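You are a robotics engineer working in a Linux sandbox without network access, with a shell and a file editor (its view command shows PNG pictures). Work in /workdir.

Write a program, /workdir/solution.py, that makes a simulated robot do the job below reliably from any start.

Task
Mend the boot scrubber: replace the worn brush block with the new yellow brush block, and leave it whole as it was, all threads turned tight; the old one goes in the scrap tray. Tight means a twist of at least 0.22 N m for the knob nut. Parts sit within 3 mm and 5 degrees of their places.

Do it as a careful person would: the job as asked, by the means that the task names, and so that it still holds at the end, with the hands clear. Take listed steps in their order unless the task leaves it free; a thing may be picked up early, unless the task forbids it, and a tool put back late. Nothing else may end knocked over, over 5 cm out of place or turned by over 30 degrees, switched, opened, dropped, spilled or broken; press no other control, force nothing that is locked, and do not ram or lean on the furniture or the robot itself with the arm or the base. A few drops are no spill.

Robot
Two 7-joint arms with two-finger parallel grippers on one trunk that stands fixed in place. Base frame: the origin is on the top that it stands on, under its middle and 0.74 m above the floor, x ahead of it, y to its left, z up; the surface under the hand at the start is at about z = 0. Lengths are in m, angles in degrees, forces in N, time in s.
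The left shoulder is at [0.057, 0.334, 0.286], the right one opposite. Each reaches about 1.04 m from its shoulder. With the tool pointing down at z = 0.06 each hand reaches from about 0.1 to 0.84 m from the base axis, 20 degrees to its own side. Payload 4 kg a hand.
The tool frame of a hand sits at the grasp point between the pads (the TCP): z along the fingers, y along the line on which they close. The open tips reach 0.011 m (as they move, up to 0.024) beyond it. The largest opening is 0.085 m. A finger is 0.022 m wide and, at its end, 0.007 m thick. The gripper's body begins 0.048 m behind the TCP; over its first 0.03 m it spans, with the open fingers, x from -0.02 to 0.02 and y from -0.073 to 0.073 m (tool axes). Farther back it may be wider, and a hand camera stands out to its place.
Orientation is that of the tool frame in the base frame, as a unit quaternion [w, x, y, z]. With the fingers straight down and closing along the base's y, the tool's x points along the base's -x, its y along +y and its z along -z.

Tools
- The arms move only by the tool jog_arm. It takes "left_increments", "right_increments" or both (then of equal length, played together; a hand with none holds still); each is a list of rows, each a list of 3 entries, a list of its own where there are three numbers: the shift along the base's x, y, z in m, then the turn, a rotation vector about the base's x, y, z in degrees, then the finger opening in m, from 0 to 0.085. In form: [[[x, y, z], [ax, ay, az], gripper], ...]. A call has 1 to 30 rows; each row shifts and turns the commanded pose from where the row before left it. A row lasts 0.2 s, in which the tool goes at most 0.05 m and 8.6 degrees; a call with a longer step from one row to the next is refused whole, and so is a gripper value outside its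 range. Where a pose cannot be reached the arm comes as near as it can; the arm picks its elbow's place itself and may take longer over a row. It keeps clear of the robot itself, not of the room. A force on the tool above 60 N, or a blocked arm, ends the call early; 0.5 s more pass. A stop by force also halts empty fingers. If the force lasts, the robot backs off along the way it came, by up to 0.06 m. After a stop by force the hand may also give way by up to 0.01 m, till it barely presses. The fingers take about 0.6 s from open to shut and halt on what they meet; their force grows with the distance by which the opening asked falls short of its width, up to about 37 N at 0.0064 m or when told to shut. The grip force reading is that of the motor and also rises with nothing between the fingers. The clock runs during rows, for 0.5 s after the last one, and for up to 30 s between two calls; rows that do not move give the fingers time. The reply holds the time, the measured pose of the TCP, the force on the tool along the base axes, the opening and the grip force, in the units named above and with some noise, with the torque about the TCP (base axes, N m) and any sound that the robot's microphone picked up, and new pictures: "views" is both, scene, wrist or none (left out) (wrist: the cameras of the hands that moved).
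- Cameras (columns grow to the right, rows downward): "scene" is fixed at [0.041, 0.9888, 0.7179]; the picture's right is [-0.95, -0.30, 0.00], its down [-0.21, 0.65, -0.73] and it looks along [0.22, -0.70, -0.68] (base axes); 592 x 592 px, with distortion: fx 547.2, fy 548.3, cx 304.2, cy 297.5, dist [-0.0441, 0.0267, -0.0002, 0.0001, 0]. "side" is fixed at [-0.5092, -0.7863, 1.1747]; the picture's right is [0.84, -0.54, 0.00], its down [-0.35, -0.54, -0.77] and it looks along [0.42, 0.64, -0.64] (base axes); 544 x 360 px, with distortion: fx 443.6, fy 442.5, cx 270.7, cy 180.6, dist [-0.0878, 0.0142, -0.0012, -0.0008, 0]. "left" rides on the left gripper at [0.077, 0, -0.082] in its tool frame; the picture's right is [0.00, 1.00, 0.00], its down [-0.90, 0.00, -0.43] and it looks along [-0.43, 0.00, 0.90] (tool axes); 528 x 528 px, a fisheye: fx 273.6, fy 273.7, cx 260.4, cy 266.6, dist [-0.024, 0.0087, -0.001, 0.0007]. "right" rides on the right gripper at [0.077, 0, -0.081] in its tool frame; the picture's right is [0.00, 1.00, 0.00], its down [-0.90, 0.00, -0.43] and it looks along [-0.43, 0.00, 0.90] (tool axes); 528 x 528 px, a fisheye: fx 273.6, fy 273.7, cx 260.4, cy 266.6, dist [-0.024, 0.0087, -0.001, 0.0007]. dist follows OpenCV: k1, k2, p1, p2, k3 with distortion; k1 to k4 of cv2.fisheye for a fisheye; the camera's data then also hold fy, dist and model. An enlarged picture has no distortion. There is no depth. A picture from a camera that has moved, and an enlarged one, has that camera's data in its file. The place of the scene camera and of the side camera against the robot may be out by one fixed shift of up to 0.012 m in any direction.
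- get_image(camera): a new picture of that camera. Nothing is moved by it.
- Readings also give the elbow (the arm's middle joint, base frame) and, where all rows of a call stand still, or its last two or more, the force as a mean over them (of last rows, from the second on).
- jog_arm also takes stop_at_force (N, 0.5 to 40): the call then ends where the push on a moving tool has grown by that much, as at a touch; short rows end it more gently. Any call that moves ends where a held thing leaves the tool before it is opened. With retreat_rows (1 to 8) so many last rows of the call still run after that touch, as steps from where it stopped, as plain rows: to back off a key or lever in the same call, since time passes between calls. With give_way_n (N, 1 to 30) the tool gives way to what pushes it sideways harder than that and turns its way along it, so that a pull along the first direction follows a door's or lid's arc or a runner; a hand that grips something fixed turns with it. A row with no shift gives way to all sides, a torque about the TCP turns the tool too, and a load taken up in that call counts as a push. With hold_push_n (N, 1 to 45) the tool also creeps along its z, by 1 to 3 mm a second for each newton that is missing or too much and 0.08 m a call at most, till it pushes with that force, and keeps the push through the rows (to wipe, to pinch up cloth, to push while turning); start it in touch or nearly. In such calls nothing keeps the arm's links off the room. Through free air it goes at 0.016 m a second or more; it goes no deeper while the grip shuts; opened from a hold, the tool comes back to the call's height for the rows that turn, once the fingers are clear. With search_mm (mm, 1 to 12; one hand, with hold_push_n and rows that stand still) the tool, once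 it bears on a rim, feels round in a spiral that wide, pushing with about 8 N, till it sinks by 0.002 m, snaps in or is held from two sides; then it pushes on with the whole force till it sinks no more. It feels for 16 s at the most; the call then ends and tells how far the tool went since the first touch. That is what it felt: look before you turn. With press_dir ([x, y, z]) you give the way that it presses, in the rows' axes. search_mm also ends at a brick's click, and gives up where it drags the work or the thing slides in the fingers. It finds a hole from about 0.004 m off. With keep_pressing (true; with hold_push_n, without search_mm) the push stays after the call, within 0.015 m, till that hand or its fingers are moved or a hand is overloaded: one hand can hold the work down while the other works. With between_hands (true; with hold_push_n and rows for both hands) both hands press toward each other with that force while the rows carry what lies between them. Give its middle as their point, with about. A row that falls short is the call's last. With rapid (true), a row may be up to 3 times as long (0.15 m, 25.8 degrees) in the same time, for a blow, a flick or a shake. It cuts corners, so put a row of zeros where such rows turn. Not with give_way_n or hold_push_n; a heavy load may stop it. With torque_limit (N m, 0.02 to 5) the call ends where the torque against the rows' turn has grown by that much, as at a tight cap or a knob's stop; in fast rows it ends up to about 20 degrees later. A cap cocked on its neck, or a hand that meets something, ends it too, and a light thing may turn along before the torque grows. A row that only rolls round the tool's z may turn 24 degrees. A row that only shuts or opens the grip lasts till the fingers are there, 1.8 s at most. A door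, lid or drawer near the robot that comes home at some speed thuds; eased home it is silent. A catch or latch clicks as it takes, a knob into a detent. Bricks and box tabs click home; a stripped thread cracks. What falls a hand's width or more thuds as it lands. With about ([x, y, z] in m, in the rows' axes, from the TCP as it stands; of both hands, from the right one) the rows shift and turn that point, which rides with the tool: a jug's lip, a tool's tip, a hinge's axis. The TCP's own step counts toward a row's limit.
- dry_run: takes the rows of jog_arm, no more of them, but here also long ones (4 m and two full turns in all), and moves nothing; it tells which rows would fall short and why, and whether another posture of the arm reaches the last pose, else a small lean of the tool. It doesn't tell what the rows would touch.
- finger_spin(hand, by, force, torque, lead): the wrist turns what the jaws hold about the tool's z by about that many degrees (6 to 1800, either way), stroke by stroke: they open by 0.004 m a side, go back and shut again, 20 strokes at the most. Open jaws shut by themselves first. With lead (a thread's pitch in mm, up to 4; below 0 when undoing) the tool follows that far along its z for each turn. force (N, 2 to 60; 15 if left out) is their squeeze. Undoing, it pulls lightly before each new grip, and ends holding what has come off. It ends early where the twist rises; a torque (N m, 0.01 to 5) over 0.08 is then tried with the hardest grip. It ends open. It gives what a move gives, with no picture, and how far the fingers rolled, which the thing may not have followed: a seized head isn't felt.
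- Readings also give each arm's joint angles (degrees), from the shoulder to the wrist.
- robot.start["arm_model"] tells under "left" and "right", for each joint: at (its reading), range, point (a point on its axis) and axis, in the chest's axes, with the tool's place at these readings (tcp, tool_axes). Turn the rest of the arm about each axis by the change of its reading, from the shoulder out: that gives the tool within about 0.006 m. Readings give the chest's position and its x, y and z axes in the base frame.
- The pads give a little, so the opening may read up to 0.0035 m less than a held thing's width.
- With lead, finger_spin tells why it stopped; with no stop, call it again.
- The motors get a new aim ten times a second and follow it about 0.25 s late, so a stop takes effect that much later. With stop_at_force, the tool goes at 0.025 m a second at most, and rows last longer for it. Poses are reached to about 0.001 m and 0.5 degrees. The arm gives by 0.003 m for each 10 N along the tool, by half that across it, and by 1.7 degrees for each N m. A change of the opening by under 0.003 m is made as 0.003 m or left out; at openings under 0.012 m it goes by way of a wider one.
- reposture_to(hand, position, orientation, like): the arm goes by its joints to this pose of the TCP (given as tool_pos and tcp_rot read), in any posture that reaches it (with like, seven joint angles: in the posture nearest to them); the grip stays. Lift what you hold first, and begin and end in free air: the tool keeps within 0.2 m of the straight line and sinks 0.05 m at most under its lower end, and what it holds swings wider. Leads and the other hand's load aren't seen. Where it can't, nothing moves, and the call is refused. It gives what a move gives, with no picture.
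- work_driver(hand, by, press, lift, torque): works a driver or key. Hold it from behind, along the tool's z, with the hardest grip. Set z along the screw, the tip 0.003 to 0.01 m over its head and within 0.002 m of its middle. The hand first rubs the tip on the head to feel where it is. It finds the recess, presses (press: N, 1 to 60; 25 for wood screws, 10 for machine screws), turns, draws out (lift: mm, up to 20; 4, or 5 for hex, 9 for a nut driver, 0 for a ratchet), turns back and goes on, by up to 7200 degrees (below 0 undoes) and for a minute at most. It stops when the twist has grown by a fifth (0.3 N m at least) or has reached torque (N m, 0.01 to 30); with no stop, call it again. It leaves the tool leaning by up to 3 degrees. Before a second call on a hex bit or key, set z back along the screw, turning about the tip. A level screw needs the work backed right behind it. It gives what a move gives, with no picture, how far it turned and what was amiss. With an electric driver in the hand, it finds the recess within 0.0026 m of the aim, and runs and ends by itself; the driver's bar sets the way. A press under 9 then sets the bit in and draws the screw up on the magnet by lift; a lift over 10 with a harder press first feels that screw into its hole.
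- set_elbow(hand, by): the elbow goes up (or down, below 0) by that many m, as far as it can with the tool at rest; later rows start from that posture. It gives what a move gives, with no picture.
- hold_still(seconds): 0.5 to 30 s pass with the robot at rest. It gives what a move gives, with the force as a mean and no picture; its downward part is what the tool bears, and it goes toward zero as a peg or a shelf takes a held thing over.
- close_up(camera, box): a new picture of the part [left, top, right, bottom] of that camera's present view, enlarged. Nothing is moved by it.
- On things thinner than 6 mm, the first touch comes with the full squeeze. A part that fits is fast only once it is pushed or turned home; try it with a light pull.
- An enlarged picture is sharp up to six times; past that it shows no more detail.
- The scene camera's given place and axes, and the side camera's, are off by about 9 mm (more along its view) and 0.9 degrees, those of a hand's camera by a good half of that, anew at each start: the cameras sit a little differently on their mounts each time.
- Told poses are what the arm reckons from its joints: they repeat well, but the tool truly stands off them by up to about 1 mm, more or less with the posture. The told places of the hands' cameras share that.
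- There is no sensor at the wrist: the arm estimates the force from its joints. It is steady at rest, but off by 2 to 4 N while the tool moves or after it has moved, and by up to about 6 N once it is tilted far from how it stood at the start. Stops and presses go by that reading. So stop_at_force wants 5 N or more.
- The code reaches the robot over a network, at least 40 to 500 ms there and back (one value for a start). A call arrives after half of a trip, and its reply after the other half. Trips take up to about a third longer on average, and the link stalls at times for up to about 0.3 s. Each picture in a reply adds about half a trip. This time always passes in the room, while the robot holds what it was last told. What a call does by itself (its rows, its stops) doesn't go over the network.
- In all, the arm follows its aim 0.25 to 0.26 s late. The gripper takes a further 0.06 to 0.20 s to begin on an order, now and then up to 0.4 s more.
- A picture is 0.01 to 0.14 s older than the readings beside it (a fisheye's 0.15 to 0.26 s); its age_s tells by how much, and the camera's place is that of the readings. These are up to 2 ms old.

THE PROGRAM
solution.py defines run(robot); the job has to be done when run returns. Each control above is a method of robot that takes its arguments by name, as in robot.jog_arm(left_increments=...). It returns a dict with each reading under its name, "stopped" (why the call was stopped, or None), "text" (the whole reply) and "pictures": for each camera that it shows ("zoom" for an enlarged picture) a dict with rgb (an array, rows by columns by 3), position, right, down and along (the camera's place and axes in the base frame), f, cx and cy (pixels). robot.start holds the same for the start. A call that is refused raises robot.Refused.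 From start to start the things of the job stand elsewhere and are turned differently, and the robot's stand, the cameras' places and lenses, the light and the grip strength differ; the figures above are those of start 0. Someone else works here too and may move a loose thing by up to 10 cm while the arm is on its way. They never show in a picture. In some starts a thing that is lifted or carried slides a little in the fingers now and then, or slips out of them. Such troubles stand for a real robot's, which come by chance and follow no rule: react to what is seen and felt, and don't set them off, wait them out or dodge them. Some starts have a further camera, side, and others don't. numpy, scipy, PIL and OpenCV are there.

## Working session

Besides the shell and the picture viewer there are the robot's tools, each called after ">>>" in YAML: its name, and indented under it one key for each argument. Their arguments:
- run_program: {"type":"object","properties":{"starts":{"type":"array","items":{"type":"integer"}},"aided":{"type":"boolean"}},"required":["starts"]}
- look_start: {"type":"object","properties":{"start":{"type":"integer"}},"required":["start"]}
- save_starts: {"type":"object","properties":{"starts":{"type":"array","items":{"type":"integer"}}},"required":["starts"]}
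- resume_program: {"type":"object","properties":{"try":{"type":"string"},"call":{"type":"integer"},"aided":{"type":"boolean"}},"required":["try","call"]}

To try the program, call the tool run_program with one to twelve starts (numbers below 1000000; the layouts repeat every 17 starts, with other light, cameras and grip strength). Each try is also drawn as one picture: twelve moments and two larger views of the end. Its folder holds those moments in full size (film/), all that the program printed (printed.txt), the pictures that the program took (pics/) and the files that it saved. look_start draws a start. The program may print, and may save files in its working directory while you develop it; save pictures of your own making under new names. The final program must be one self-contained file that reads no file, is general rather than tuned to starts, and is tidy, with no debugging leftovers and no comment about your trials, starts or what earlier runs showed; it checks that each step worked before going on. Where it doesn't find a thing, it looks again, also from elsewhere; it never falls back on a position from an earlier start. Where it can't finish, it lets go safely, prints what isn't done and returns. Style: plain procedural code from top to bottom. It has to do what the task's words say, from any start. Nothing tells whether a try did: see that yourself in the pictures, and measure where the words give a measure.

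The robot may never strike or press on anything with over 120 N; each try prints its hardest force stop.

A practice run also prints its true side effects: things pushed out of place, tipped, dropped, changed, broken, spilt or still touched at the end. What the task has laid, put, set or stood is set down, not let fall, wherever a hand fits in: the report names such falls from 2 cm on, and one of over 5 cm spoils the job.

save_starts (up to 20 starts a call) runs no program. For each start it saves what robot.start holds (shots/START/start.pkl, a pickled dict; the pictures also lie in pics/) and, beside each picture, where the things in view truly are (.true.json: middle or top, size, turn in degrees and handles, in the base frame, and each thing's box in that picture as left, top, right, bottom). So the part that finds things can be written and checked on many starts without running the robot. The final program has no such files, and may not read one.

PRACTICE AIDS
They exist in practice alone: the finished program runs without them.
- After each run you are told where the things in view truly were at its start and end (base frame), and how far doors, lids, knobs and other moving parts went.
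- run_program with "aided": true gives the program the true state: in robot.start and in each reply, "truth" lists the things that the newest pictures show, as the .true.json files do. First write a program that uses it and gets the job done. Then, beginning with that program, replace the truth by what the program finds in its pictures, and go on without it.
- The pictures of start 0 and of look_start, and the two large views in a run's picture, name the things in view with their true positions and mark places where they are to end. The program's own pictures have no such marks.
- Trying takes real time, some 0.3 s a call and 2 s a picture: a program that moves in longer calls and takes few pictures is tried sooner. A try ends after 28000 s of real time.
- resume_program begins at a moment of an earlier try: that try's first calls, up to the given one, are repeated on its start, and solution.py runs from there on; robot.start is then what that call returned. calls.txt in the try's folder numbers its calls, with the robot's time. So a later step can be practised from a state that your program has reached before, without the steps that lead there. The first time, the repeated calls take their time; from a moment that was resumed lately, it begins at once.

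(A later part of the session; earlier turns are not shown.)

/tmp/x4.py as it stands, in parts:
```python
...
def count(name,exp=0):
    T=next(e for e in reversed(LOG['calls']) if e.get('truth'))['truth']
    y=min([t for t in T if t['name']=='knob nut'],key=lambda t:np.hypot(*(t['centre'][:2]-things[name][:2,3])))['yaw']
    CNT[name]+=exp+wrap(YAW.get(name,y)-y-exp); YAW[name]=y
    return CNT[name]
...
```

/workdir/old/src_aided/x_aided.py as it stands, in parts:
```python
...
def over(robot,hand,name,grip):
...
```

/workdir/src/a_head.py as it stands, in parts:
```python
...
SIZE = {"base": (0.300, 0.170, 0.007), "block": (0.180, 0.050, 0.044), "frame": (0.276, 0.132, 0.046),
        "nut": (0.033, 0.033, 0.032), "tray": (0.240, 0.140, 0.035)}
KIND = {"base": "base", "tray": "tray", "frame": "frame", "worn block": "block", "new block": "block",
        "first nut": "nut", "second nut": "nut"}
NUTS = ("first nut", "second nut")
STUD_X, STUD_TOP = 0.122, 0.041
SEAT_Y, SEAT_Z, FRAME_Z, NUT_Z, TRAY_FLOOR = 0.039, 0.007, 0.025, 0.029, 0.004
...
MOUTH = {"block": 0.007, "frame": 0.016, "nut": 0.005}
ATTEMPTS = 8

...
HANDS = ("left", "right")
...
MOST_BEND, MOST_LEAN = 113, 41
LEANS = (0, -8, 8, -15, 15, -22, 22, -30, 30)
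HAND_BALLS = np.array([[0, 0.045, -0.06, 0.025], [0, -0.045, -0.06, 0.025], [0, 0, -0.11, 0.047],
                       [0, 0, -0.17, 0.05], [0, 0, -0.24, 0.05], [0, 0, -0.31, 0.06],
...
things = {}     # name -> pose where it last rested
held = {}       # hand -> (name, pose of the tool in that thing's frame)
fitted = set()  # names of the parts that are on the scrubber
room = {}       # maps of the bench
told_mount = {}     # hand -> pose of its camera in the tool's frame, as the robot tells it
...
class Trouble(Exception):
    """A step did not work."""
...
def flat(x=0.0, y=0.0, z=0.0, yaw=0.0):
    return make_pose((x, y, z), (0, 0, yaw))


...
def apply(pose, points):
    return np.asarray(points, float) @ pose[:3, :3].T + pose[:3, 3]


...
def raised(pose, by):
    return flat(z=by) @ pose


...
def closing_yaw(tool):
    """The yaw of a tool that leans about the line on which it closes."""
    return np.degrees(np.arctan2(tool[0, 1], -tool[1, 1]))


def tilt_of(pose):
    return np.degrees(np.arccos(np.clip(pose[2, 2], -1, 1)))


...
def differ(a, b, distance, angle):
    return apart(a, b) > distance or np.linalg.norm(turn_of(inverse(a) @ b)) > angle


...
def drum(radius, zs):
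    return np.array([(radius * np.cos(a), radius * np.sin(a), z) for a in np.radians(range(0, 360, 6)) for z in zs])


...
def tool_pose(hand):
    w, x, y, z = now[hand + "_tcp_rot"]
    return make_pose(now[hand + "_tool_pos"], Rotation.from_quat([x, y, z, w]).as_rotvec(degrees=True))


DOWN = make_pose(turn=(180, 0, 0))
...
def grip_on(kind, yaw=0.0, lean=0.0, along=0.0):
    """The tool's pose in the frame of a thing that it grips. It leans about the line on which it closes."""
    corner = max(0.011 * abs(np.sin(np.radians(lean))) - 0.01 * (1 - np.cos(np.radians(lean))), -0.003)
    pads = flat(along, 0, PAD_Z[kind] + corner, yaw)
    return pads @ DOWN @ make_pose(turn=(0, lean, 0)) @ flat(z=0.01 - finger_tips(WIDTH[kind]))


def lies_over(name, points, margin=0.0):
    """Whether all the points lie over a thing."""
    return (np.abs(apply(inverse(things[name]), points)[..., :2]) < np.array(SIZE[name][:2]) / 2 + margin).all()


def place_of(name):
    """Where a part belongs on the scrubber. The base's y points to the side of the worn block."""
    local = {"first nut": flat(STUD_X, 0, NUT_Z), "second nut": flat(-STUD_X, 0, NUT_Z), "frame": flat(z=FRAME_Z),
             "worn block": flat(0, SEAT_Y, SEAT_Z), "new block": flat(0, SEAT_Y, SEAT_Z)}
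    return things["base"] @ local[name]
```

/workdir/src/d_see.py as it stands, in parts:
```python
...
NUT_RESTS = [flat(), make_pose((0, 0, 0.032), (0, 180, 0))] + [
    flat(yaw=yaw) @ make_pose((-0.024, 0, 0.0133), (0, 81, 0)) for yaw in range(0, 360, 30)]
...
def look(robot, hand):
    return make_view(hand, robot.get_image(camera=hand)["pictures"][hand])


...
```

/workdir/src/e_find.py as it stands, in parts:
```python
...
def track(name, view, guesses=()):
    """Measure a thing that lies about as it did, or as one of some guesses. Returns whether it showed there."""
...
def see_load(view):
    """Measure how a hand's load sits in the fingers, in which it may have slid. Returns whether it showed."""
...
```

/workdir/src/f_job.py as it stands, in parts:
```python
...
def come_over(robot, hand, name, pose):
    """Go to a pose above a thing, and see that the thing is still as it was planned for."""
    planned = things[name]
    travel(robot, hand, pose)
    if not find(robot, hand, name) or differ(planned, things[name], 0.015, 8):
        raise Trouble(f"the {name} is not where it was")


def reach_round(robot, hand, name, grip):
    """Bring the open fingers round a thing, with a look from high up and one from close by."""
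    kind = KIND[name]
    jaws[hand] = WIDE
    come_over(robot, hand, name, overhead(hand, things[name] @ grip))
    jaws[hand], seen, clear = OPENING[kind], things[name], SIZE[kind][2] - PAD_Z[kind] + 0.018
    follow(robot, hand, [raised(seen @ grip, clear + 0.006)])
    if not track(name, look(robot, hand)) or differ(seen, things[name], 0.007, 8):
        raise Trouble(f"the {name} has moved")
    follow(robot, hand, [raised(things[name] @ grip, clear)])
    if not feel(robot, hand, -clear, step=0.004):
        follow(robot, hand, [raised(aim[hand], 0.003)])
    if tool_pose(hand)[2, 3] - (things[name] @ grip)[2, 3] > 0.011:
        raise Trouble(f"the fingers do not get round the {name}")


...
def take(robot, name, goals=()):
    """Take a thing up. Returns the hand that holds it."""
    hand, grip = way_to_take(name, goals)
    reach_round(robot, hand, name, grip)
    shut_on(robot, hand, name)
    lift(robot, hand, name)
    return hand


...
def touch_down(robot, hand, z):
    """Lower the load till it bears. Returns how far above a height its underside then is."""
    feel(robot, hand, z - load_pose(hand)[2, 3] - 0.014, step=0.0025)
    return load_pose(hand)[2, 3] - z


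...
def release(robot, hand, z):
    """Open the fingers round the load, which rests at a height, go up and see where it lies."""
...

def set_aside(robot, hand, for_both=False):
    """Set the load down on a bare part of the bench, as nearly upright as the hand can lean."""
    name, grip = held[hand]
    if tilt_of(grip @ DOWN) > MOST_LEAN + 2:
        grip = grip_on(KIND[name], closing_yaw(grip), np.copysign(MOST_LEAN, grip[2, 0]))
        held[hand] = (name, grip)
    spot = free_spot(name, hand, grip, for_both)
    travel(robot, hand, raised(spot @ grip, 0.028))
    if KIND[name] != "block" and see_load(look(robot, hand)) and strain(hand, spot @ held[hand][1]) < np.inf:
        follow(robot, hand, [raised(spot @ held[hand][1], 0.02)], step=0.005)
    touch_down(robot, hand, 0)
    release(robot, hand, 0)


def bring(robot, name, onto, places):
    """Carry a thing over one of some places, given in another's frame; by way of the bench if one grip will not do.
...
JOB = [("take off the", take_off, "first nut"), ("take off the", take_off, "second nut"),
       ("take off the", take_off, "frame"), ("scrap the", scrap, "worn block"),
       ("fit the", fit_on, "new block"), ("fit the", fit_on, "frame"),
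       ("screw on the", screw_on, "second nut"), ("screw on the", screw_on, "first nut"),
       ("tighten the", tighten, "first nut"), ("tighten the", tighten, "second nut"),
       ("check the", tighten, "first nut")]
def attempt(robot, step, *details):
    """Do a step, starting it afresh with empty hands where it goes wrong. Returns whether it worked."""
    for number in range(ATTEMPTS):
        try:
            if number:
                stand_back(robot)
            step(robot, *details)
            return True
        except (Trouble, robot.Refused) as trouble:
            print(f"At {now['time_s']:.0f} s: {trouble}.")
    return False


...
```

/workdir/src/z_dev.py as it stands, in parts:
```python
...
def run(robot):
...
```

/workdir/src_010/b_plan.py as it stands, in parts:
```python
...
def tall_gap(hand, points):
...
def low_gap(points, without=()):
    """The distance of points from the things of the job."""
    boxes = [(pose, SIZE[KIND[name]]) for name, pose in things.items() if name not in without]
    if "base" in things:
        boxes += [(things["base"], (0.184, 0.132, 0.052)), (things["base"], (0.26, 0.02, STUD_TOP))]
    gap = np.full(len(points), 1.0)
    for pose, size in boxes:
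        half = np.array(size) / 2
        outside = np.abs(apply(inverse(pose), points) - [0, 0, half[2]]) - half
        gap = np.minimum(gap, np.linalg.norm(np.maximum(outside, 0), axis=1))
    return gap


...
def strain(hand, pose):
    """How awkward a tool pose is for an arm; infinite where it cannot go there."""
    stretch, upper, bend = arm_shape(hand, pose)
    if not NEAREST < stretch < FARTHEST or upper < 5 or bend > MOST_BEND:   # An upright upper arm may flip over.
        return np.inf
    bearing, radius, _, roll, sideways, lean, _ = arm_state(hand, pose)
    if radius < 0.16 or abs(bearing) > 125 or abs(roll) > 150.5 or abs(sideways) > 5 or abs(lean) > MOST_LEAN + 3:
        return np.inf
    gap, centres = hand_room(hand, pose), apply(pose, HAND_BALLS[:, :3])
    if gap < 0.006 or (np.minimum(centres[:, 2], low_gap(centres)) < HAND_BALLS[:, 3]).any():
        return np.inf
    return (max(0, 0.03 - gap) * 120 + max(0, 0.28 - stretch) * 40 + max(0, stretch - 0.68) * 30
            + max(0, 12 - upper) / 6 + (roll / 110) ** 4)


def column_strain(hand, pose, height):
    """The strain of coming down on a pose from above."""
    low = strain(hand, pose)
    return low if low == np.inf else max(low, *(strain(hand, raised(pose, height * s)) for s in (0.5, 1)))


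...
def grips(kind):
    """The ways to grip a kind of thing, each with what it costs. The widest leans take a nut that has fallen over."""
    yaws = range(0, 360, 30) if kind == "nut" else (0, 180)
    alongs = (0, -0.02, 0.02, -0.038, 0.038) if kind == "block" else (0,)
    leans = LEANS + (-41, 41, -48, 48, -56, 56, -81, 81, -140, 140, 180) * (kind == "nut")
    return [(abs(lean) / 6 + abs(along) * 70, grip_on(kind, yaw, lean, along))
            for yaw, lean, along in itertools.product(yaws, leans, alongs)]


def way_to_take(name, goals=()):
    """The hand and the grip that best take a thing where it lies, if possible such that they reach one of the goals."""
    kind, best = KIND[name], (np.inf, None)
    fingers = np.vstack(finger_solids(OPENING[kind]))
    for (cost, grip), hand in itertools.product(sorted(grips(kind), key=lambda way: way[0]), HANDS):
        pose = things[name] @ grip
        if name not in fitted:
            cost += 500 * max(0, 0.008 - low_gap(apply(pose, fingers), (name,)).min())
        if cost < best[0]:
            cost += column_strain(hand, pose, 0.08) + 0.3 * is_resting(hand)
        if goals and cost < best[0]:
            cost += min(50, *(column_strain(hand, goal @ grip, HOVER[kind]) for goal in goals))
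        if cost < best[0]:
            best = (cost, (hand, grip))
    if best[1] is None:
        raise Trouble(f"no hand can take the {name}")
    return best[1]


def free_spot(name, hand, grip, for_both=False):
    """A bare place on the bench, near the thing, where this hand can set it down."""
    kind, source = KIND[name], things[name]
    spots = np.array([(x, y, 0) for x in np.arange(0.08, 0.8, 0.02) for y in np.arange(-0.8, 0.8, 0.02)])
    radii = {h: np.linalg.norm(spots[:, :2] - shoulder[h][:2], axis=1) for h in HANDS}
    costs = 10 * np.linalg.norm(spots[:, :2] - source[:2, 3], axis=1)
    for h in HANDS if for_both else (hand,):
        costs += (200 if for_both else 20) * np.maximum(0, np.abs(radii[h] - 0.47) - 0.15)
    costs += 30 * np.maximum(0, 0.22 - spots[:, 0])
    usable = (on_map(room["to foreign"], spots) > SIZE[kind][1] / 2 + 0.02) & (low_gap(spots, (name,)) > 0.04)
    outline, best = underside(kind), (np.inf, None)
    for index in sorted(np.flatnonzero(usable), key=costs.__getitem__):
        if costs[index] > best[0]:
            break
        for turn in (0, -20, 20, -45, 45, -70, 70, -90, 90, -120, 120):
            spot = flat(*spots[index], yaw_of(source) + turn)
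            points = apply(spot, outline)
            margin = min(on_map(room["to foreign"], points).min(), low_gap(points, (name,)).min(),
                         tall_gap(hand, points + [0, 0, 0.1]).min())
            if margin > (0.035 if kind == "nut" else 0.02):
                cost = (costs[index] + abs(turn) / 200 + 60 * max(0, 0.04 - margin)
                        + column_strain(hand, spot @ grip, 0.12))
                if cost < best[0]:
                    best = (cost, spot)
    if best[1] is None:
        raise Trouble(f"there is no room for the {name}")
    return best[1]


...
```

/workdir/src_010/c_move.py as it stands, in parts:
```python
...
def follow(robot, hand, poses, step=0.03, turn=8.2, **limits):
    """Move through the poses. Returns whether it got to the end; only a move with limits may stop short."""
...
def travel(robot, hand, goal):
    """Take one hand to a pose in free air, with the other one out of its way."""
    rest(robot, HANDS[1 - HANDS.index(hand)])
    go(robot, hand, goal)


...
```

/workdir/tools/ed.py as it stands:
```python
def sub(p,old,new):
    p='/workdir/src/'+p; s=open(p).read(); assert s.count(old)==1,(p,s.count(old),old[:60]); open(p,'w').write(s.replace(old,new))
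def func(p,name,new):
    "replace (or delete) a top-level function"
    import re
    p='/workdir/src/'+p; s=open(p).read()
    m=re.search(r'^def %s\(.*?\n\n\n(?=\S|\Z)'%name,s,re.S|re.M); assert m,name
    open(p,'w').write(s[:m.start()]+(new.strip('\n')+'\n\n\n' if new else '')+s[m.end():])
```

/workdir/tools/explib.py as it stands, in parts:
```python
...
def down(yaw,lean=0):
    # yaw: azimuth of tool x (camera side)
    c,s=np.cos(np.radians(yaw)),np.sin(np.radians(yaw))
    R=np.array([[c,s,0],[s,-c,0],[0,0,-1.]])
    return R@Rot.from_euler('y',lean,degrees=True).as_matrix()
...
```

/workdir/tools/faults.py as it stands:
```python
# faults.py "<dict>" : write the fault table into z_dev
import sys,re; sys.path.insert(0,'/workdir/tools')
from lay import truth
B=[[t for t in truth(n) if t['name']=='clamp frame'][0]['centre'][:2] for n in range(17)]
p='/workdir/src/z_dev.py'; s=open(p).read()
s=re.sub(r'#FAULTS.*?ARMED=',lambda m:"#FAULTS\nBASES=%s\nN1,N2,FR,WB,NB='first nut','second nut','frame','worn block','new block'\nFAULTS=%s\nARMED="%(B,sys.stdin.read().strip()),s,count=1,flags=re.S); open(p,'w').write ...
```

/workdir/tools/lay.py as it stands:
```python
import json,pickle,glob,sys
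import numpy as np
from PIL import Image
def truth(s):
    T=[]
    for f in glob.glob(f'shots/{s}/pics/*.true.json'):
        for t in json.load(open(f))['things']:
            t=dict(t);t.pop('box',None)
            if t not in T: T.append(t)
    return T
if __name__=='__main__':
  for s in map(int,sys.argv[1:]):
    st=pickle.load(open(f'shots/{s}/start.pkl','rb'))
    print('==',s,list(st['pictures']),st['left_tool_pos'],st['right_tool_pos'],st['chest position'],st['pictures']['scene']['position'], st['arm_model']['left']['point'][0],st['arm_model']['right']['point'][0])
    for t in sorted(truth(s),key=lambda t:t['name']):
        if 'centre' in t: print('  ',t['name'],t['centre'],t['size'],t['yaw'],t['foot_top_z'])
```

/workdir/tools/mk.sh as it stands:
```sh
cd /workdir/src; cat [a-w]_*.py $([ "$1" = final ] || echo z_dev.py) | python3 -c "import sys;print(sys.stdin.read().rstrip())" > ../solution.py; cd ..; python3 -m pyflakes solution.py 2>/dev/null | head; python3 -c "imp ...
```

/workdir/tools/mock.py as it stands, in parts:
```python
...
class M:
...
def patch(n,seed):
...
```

```bash
cd /workdir && python3 - <<'E'
import sys; sys.path.insert(0,'tools')
from ed import *
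sub('b_plan.py','max(0, 0.28 - stretch) * 40 + max(0, stretch - 0.68) * 30','max(0, 0.285 - stretch) * 80 + max(0, stretch - 0.68) * 45')
sub('a_head.py','''room = {} ''','''tried = []      # (hand, lean) of the grips taken so far in the present step
room = {} ''')
sub('b_plan.py','''    """The ways to grip a kind of thing, each with what it costs. The widest leans take a nut that has fallen over."""''','''    """The ways to grip a kind of thing: cost, lean and grip. The widest leans take a nut that has fallen over."""''')
sub('b_plan.py','''[(abs(lean) / 6 + abs(along) * 70, grip_on(kind, yaw, lean, along))''','''[(abs(lean) / 6 + abs(along) * 70, abs(lean), grip_on(kind, yaw, lean, along))''')
sub('b_plan.py','''    for (cost, grip), hand in itertools.product(sorted(grips(kind), key=lambda way: way[0]), HANDS):
        pose = things[name] @ grip
''','''    for (cost, lean, grip), hand in itertools.product(sorted(grips(kind), key=lambda way: way[0]), HANDS):
        pose = things[name] @ grip
        cost += tried.count((hand, lean))
''')
sub('b_plan.py','''            best = (cost, (hand, grip))
    if best[1] is None:
        raise Trouble(f"no hand can take the {name}")''','''            best = (cost, (hand, lean, grip))
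    if best[1] is None:
        raise Trouble(f"no hand can take the {name}")''')
sub('b_plan.py','"""The hand and the grip that best take','"""The hand, lean and grip that best take')
sub('f_job.py','''    hand, grip = way_to_take(name, goals)
''','''    hand, lean, grip = way_to_take(name, goals)
    tried.append((hand, lean))
''')
sub('f_job.py','''    for number in range(ATTEMPTS):
''','''    tried.clear()
    for number in range(ATTEMPTS):
''')
sub('b_plan.py','''def free_spot(name, hand, grip, for_both=False):
    """A bare place on the bench, near the thing, where this hand can set it down."""''','''def free_spot(name, hand, ways, for_both=False):
    """A bare place on the bench, near the thing, at which this hand can hold it in each of some ways."""''')
sub('b_plan.py','''+ column_strain(hand, spot @ grip, 0.12))''','''+ sum(column_strain(hand, spot @ grip, 0.12) for grip in ways))''')
func('f_job.py','set_aside','''
def set_aside(robot, hand, for_both=False):
    """Set the load down on a bare part of the bench, as nearly upright as the hand can lean."""
    name, grip = held[hand]
    ways = [grip]
    if tilt_of(grip @ DOWN) > MOST_LEAN + 2:    # It may fall back on its side, so leave room to lean the other way.
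        ways = [grip_on(KIND[name], closing_yaw(grip), np.copysign(MOST_LEAN, side * grip[2, 0])) for side in (1, -1)]
        held[hand] = (name, ways[0])
    spot = free_spot(name, hand, ways, for_both)
    travel(robot, hand, raised(spot @ ways[0], 0.028))
    if KIND[name] != "block" and see_load(look(robot, hand)) and strain(hand, spot @ held[hand][1]) < np.inf:
        follow(robot, hand, [raised(spot @ held[hand][1], 0.02)], step=0.005)
    touch_down(robot, hand, 0)
    release(robot, hand, 0)
''')
sub('f_job.py','differ(planned, things[name], 0.015, 8)','differ(planned, things[name], 0.015, 20)')
sub('f_job.py','''    follow(robot, hand, [raised(seen @ grip, clear + 0.006)])
    if not track(name, look(robot, hand)) or differ(seen, things[name], 0.007, 8):''','''    if column_strain(hand, seen @ grip, clear) == np.inf:
        raise Trouble(f"there is no room for the hand at the {name}")
    follow(robot, hand, [raised(seen @ grip, clear + 0.006)])
    if not track(name, look(robot, hand)) or differ(seen, things[name], 0.007, 8):''')
sub('a_head.py','ATTEMPTS = 8','ATTEMPTS = 10')
E
cat tools/mock.py | cut -c1-200; nproc
```

```text
# kinematic mock: plans only; args: layouts (n or n:seed to shift the loose things)
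import sys,pickle,time,importlib,io,contextlib
sys.path[:0]=['.','tools']
import numpy as np
from lay import truth
from scipy import ndimage
from scipy.spatial.transform import Rotation as Rot
import solution as S
class Ref(Exception): pass
class M:
    Refused=Ref
    def __init__(s,n):
        s.start=pickle.load(open(f'shots/{n}/start.pkl','rb')); s.T={}; s.t=0;s.w={'left':.085,'right':.085};s.top=0
        for h in S.HANDS:
            q=s.start[h+'_tcp_rot'];T=np.eye(4);T[:3,:3]=Rot.from_quat(q[1:]+q[:1]).as_matrix();T[:3,3]=s.start[h+'_tool_pos'];s.T[h]=T
    def rep(s,stopped=None):
        r={'stopped':stopped,'text':'','time_s':round(s.t)}
        for h,T in s.T.items():
            q=Rot.from_matrix(T[:3,:3]).as_quat();r[h+'_tool_pos']=T[:3,3].tolist();r[h+'_tcp_rot']=[q[3],*q[:3]];r[h+'_grip_width']=max(s.w[h],0.03);r[h+'_torque']=[0,0,0.7]
        return r
    def jog_arm(s,**k):
        for h in S.HANDS:
            for a,b,w in k.get(h+'_increments',[])[:4 if k.get('torque_limit')==0.35 else 30]:
                assert np.linalg.norm(a)<=0.05 and (np.linalg.norm(b)<=8.6 or np.linalg.norm(np.cross(b,s.T[h][:3,2]))<0.5 and np.linalg.norm(b)<24),(a,b)
                s.T[h][:3,3]+=a;s.T[h][:3,:3]=Rot.from_rotvec(b,degrees=True).as_matrix()@s.T[h][:3,:3];s.t+=.2;s.w[h]=w
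                if h in S.held: s.top=max(s.top,(s.T[h]@S.inverse(S.held[h][1]))[2,3])
        s.t+=.8
        return s.rep('torque' if k.get('torque_limit')==0.35 else None)
    def reposture_to(s,hand,position,orientation,like):
        s.T[hand][:3,3]=position;s.T[hand][:3,:3]=Rot.from_quat(orientation[1:]+orientation[:1]).as_matrix();return s.rep()
def patch(n,seed):
    T=truth(n); g=lambda n:[t for t in T if t['name']==n]; flat,things=S.flat,S.things; rng=np.random.default_rng(seed)
    def survey(robot):
        for hand in S.HANDS:
            for place in S.LOOKOUTS: S.travel(robot,hand,S.lookout(hand,*place))
        a,b=[np.array(t['centre'][:2]) for t in g('knob nut')][-2:]
        base=flat(*(a+b)/2,0,np.degrees(np.arctan2(*(a-b)[::-1])))
        if S.apply(S.inverse(base),g('worn brush block')[-1]['centre'])[1]<0: base=base@flat(yaw=180)
        things['base']=base
        for k in ('first nut','second nut','frame','worn block'): S.note(k,S.place_of(k)); S.fitted.add(k)
        t=[t for t in g('yellow brush block') if t['centre'][2]<0.025][-1]; things['new block']=flat(*t['centre'][:2],0,t['yaw'])
        t=g('scrap tray')[-1]; things['tray']=flat(*t.get('centre',t.get('top'))[:2],0,t['yaw'])
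        P=S.grid(S.MAP_X,S.MAP_Y)
        def foot(ts):
            m=np.zeros(P.shape[:2],bool)
            for t in ts: m|=(np.abs(S.apply(S.inverse(flat(*t['centre'][:2],0,t['yaw'])),P)[...,:2])<np.array(t['size'][:2])/2).all(-1)
            return m
        tall=foot(g('leaflet')); S.room['to tall']=ndimage.distance_transform_edt(~tall)*S.CELL
        off=(np.abs(P[...,1]-0.045)>0.375) if things['tray'][0,3]>0.6 else (P[...,0]>0.68)
        S.room['to foreign']=ndimage.distance_transform_edt(~(tall|off|foot(g('repair log book'))))*S.CELL
    moved=set()
    def find(robot,hand,name,*a):
        if seed and name not in S.fitted and name not in moved and name!='base' and name!='worn block' and rng.random()<0.6:
            moved.add(name)
            for _ in range(50):
                a=rng.uniform(0,7); d=rng.uniform(.04,.1); p=flat(d*np.cos(a),d*np.sin(a))@things[name]@flat(yaw=rng.uniform(-25,25)); pts=S.apply(p,S.underside(S.KIND[name]))
                if min(S.low_gap(pts,(name,)).min(),S.on_map(S.room['to foreign'],pts).min(),S.tall_gap(hand,pts).min())>0.012 and p[0,3]>0.05: S.note(name,p); print('MV',name[:5],p[:2,3].round(2)); b
        return True
    S.survey=survey; S.find=find; S.track=S.see_load=lambda *a,**k:True; S.shut_on=lambda r,h,n:S.set_jaws(r,h,0)
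    S.look=lambda r,h:{'tool':S.tool_pose(h),'hand':h}
    import traceback
    S.comes_off=lambda *a:any(f.name=='unscrew' for f in traceback.extract_stack())
    def td(robot,hand,z): S.feel(robot,hand,z-(S.tool_pose(hand)@S.inverse(S.held[hand][1]))[2,3]); return 0
    S.touch_down=td
    rr=S.reach_round
    def reach(robot,hand,name,grip):
        st=S.arm_state(hand,things[name]@grip)
        if 'nut' not in name or abs(st[5])>1: print(name[:5],hand[0],'r%.2f l%d a%d'%(st[1],round(st[5]),grip[0,3]*1000))
        rr(robot,hand,name,grip)
    S.reach_round=reach
    sec=S.sector; seen=set()
    def sector(name):
        r=sec(name)
        if name not in seen: seen.add(name); print('S',r[0][0],r[1],round(r[3]-r[2]))
        return r
    S.sector=sector
for a in sys.argv[1:]:
    n,seed=map(int,(a+':0').split(':')[:2])
    importlib.reload(S);t=time.time();o=io.StringIO();patch(n,seed);m=M(n)
    try:
        with contextlib.redirect_stdout(o): getattr(S,'_run',S.run)(m)
    except Exception as e:
        import traceback;o.write(traceback.format_exc()[-500:].replace('\n  ','\n'))
    print('==',a,'cpu%d t%d top%.2f'%(time.time()-t,m.t,m.top),'|'.join(' '.join(l.split()) for l in o.getvalue().split('\n') if 'not where it was' not in l).replace('The scrubber is mended.','OK'),fl
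2
```

```bash
cd /workdir && bash tools/mk.sh final && sed -n '1,/^for a in sys.argv/p' tools/mock.py | head -n -1 > tools/mock_tip.py && cat >> tools/mock_tip.py <<'E'
import collections
for n in map(int,sys.argv[1:]):
  res=[]
  for seed in range(6):
    importlib.reload(S);o=io.StringIO();patch(n,0);m=M(n); rng=np.random.default_rng(seed+100*n); name=S.NUTS[seed%2]; leans=[]
    def drop(robot,name):
        for _ in range(200):
            p=S.flat(*(S.place_of(name)[:2,3]+rng.normal(0,0.06,2)),0,rng.uniform(0,360))@S.NUT_RESTS[2]; pts=S.apply(p,S.drum(0.016,(0,0.032)))
            if S.low_gap(pts+[0,0,0.009],(name,)).min()>0.002 and S.tall_gap('left',pts).min()>0.005: break
        S.things[name]=S.raised(p,0.007*S.lies_over('base',p[:3,3])); S.fitted.discard(name)
    wt=S.way_to_take; rel=S.release
    def way(*a): r=wt(*a); leans.append(r[1]); return r
    def release(robot,hand,z):
        g=S.held[hand][1]; tool=S.tool_pose(hand); rel(robot,hand,z)
        if leans[-1]>60:
            d=tool[:3,2]; S.things[name]=S.flat(*tool[:2,3],0,np.degrees(np.arctan2(d[1],d[0])))@S.NUT_RESTS[2]
    S.way_to_take=way; S.release=release
    S.JOB[:]=[('d',drop,name),('fit',S.fit_on,name)]
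    with contextlib.redirect_stdout(o): S.run(m)
    t=o.getvalue(); res.append(str(leans).replace(' ','')+('' if 'mended' in t else 'FAIL:'+[l for l in t.split('\n') if l[:2]=='At'][-1].split(': ')[1][:22]))
  print(n,*res,flush=True)
E
(timeout 570 python3 tools/mock_tip.py 0 2 4 6 8 10 12 14 16 > /tmp/m1.txt 2>&1 &); timeout 570 python3 tools/mock_tip.py 1 3 5 7 9 11 13 15 > /tmp/m2.txt 2>&1; cat /tmp/m1.txt /tmp/m2.txt | tail -20
```

```text
1312 solution.py
0 [81,41,8] [81,41,0] []FAIL:no hand can take the f [41,0] []FAIL:no hand can take the f [81,41,0]
2 []FAIL:no hand can take the f [81,41,0] []FAIL:no hand can take the f [48,0] [81,41,0] [81,41,0]
4 []FAIL:no hand can take the f [81,41,0] [81,41,0] [81,41,0] []FAIL:no hand can take the f [81,41,0]
6 [56,0] [56,0] []FAIL:no hand can take the f []FAIL:no hand can take the s [81,41,0] [81,41,0]
8 [41,0] []FAIL:no hand can take the s []FAIL:no hand can take the f []FAIL:no hand can take the s [81,41,0] []FAIL:no hand can take the s
10 []FAIL:no hand can take the f [56,0] [41,0] []FAIL:no hand can take the s [81,41,0] []FAIL:no hand can take the s
12 []FAIL:no hand can take the f []FAIL:no hand can take the s []FAIL:no hand can take the f [41,0] []FAIL:no hand can take the f [41,0]
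1 []FAIL:no hand can take the f []FAIL:no hand can take the s [81,41,0] [81,41,0] []FAIL:no hand can take the f [81,41,0]
3 []FAIL:no hand can take the f [81,41,0] []FAIL:no hand can take the f []FAIL:no hand can take the s []FAIL:no hand can take the f [81,41,0]
5 [81,41,0] [48,0] [81,41,0] []FAIL:no hand can take the s [81,41,0] [41,0]
7 []FAIL:no hand can take the f []FAIL:no hand can take the s []FAIL:no hand can take the f [81,41,8] []FAIL:no hand can take the f []FAIL:no hand can take the s
9 [41,0] []FAIL:no hand can take the s []FAIL:no hand can take the f [41,0] [56,0] [81,41,0]
11 []FAIL:no hand can take the f [41,0] []FAIL:no hand can take the f [41,8] [48,15] [41,0]
13 [81,41,0] []FAIL:no hand can take the s [41,0] [81,41,0] []FAIL:no hand can take the f [81,41,0]
15 []FAIL:no hand can take the f [81,48,0] []FAIL:no hand can take the f []FAIL:no hand can take the s []FAIL:no hand can take the f []FAIL:no hand can take the s
```

```bash
cd /workdir && python3 - <<'E'
import sys; sys.path.insert(0,'tools')
from ed import *
sub('b_plan.py','''    boxes = [(pose, SIZE[KIND[name]]) for name, pose in things.items() if name not in without]
    if "base" in things:
        boxes += [(things["base"], (0.184, 0.132, 0.052)), (things["base"], (0.26, 0.02, STUD_TOP))]
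''','''    boxes = [(pose, size) for name, pose in things.items() if name not in without
             for size in BULK.get(name, [SIZE[KIND[name]]])]
''')
sub('a_head.py','''KIND = {''','''BULK = {"base": [SIZE["base"], (0.184, 0.132, 0.052), (0.26, 0.02, 0.041)],     # plate, blocks, studs
        "frame": [(0.276, 0.132, 0.004), (0.146, 0.02, 0.046)]}     # bars, fin
KIND = {''')
sub('a_head.py','STUD_X, STUD_TOP = 0.122, 0.041','STUD_X = 0.122')
E
grep -n STUD_TOP src/*.py; bash tools/mk.sh final; (timeout 570 python3 tools/mock_tip.py 0 2 4 6 8 10 12 14 16 > /tmp/m1.txt 2>&1 &); timeout 570 python3 tools/mock_tip.py 1 3 5 7 9 11 13 15 > /tmp/m2.txt 2>&1; sleep 20; cat /tmp/m1.txt /tmp/m2.txt | sed 's/\[\]FAIL:no hand can take the ./X/g'| tail -20
```

```text
1313 solution.py
0 [56,0] [56,0] X [41,0] X [81,41,0]
2 [81,41,0] [56,0] X [48,0] [81,41,0] [81,41,0]
4 X [81,41,0] [81,41,0] [56,0] [41,0] [48,0]
6 [56,0] [56,0] [41,0] [81,41,0] [48,0] [81,41,0]
8 [41,0] [56,0] X [56,0] [56,0] [41,0]
10 [81,41,0] [41,8] [41,0] X [48,0] [81,41,0]
12 [81,41,0] [81,41,0] [56,0] [41,0] [81,41,0] [41,0]
14 X [48,0] [41,0] [56,0] X [56,0]
16 X [81,41,0] X [56,0] [41,0] X
1 [81,41,0] X [41,0] [41,0] [56,0] [81,41,0]
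3 [81,41,8] [41,0] [81,41,8] [48,0] [81,41,8] [56,0]
5 [41,0] [48,0] [48,0] X [81,41,0] [41,0]
7 [48,0] [48,8] [41,0] [81,41,22] [48,0] [41,0]
9 [41,0] X X [41,0] [56,0] [41,0]
11 X [41,0] X [41,8] [48,15] [41,0]
13 [81,41,0] [41,0] [41,0] [41,0] [41,0] [81,41,0]
15 X [48,0] X [48,0] X [41,0]
```

```bash
cd /workdir && python3 - <<'E'
import sys; sys.path.insert(0,'tools')
from ed import *
sub('b_plan.py','''    leans = LEANS + (-41, 41, -48, 48, -56, 56, -81, 81, -140, 140, 180) * (kind == "nut")
''','''    leans = LEANS + tuple(side * lean for lean in WIDE_LEANS for side in (-1, 1) if kind == "nut")
''')
sub('b_plan.py',''' cost, lean and grip. The widest leans take a nut that has fallen over."""''',''' cost, lean and grip."""''')
sub('a_head.py','''HAND_BALLS = ''','''WIDE_LEANS = (41, 48, 56, 68, 81, 95, 110, 140, 160, 180)   # against the axis of a nut that has fallen over
HAND_BALLS = ''')
E
bash tools/mk.sh final; (timeout 570 python3 tools/mock_tip.py 0 2 4 8 10 14  > /tmp/m3.txt 2>&1 &); timeout 570 python3 tools/mock_tip.py 1 5 9 11 15 16 > /tmp/m2.txt 2>&1; sleep 20; cat /tmp/m3.txt /tmp/m2.txt | sed 's/\[\]FAIL:no hand can take the ./X/g'| tail -20
```

```text
1314 solution.py
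0 [56,0] [56,0] [110,41,0] [41,0] [95,48,0] [81,41,0]
2 [68,41,0] [68,41,0] [110,41,0] [48,0] [68,41,0] [68,41,0]
4 X [68,41,0] [81,41,0] [56,0] [41,0] [48,0]
8 [41,0] [68,41,0] [110,48,0] [56,0] [56,0] [41,0]
10 [68,41,0] [41,8] [41,0] [110,41,0] [48,0] [68,41,0]
14 X [48,0] [41,0] [56,0] [110,41,0] [56,0]
1 [68,41,0] [110,41,0] [41,0] [41,0] [56,0] [81,41,0]
5 [41,0] [48,0] [48,0] X [68,41,0] [41,0]
9 [41,0] [95,48,0] [110,41,0] [41,0] [56,0] [41,0]
11 [95,41,15] [41,0] X [41,8] [48,15] [41,0]
15 [110,41,15] [68,41,0] [68,48,15] [48,0] X [41,0]
16 X [68,41,0] [95,41,0] [56,0] [41,0] [95,41,0]
```

```bash
cd /workdir && (timeout 570 python3 tools/mock.py 0 2 4 6 8 10 12 14 16 > /tmp/m4.txt 2>&1 &); timeout 570 python3 tools/mock.py 1 3 5 7 9 11 13 15 > /tmp/m5.txt 2>&1; sleep 15; cat /tmp/m4.txt /tmp/m5.txt | sed -E 's/ a0//g; s/ l0//g; s/r0\./r/g; s/frame/fr/g; s/secon/N2/g; s/first/N1/g; s/S . 0 210\|//g' | cut -c1-260
```

```text
== 0 cpu33 t867 top0.11 fr r r58|worn l r28 l-22 a-4|new b r r29|fr r r43|OK|
== 2 cpu11 t765 top0.08 fr r r65 l8 a-1|worn l r27 l-22 a4|new b r r31|fr r r52|OK|
== 4 cpu12 t804 top0.08 fr r r34|worn r r31 l8 a-1|new b r r31|fr r r45|OK|
== 6 cpu14 t811 top0.08 fr l r32|worn r r33 l8 a-1|new b r r32 a-20|fr r r42|OK|
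== 8 cpu31 t864 top0.08 S r 0 195|fr l r41|worn r r27|new b l r71 l-22 a-4|At 385 s: the left hand has no free way.|new b l r71|fr l r40|OK|
== 10 cpu22 t814 top0.08 fr l r45|worn r r26|new b r r29 l-15 a-2|fr l r41|OK|
== 1 cpu12 t725 top0.08 fr l r40|worn l r34 l8 a-1|new b r r44 l8 a-1|fr l r50|OK|
== 3 cpu13 t775 top0.08 fr r r62|worn l r26 l-30 a-25|new b r r30|fr r r47|N1 l r33 l-8|OK|
== 5 cpu12 t727 top0.08 fr l r47|worn l r41 l8 a-1|new b r r46|fr l r32|OK|
== 7 cpu18 t775 top0.08 S l 0 165|fr l r44|worn r r26|new b r r29 l-15 a2|fr l r42|OK|
== 9 cpu12 t859 top0.08 fr l r36|worn l r33 l8 a-1|new b r r46|fr l r54|OK|
== 11 cpu16 t960 top0.08 S l -22 120|N1 l r30 l-22 a4|fr r r68|worn l r28 l-30 a-5|new b r r40 l-8 a39|fr r r43|N1 l r34 l-22 a-2|N1 l r30 l-22 a4|N1 l r30 l-22 a4|N1 l r30 l-22 a4|OK|
== 13 cpu17 t803 top0.08 fr r r61|worn l r33 l8 a-1|new b l r49 l-15 a40|fr l r48|OK|
== 15 cpu20 t1006 top0.11 S r 15 75|N1 r r67 l15|fr r r63|worn l r26 l-30 a-5|new b r r37|fr r r47|N1 r r39 l15 a-1|N1 r r67 l15|N1 r r67 l15|N1 r r67 l15|OK|
```

```bash
cd /workdir && tail -3 /tmp/m4.txt | cut -c1-200; python3 tools/faults.py <<< "{16:{(N2,False):(1,-0.003)},9:{(N1,True):(1,0.002)},4:{(N1,False):(1,0.004)},12:{(N2,False):(1,-0.004),(NB,False):(1,0)},10:{(N2,False):(1,0.003),(WB,False):(1,0.002)},5:{(N1,False):(1,-0.004),(FR,False):(1,0.002)}}" && bash tools/mk.sh
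```

```text
== 8 cpu31 t864 top0.08 S r 0 195|S l 0 210|frame l r0.41 l0 a0|worn r r0.27 l0 a0|new b l r0.71 l-22 a-4|At 385 s: the left hand has no free way.|new b l r0.71 l0 a0|frame l r0.40 l0 a0|OK|
== 10 cpu22 t814 top0.08 S r 0 210|S l 0 210|frame l r0.45 l0 a0|worn r r0.26 l0 a0|new b r r0.29 l-15 a-2|frame l r0.41 l0 a0|OK|
== 12 cpu15 t750 top0.08 S r 0 195|S l 0 210|frame l r0.43 l0 a0|worn l r0.41 l8 a-1|new b l r0.41 l0 a0|frame l r0.60 l0 a0|OK|
1421 solution.py
```

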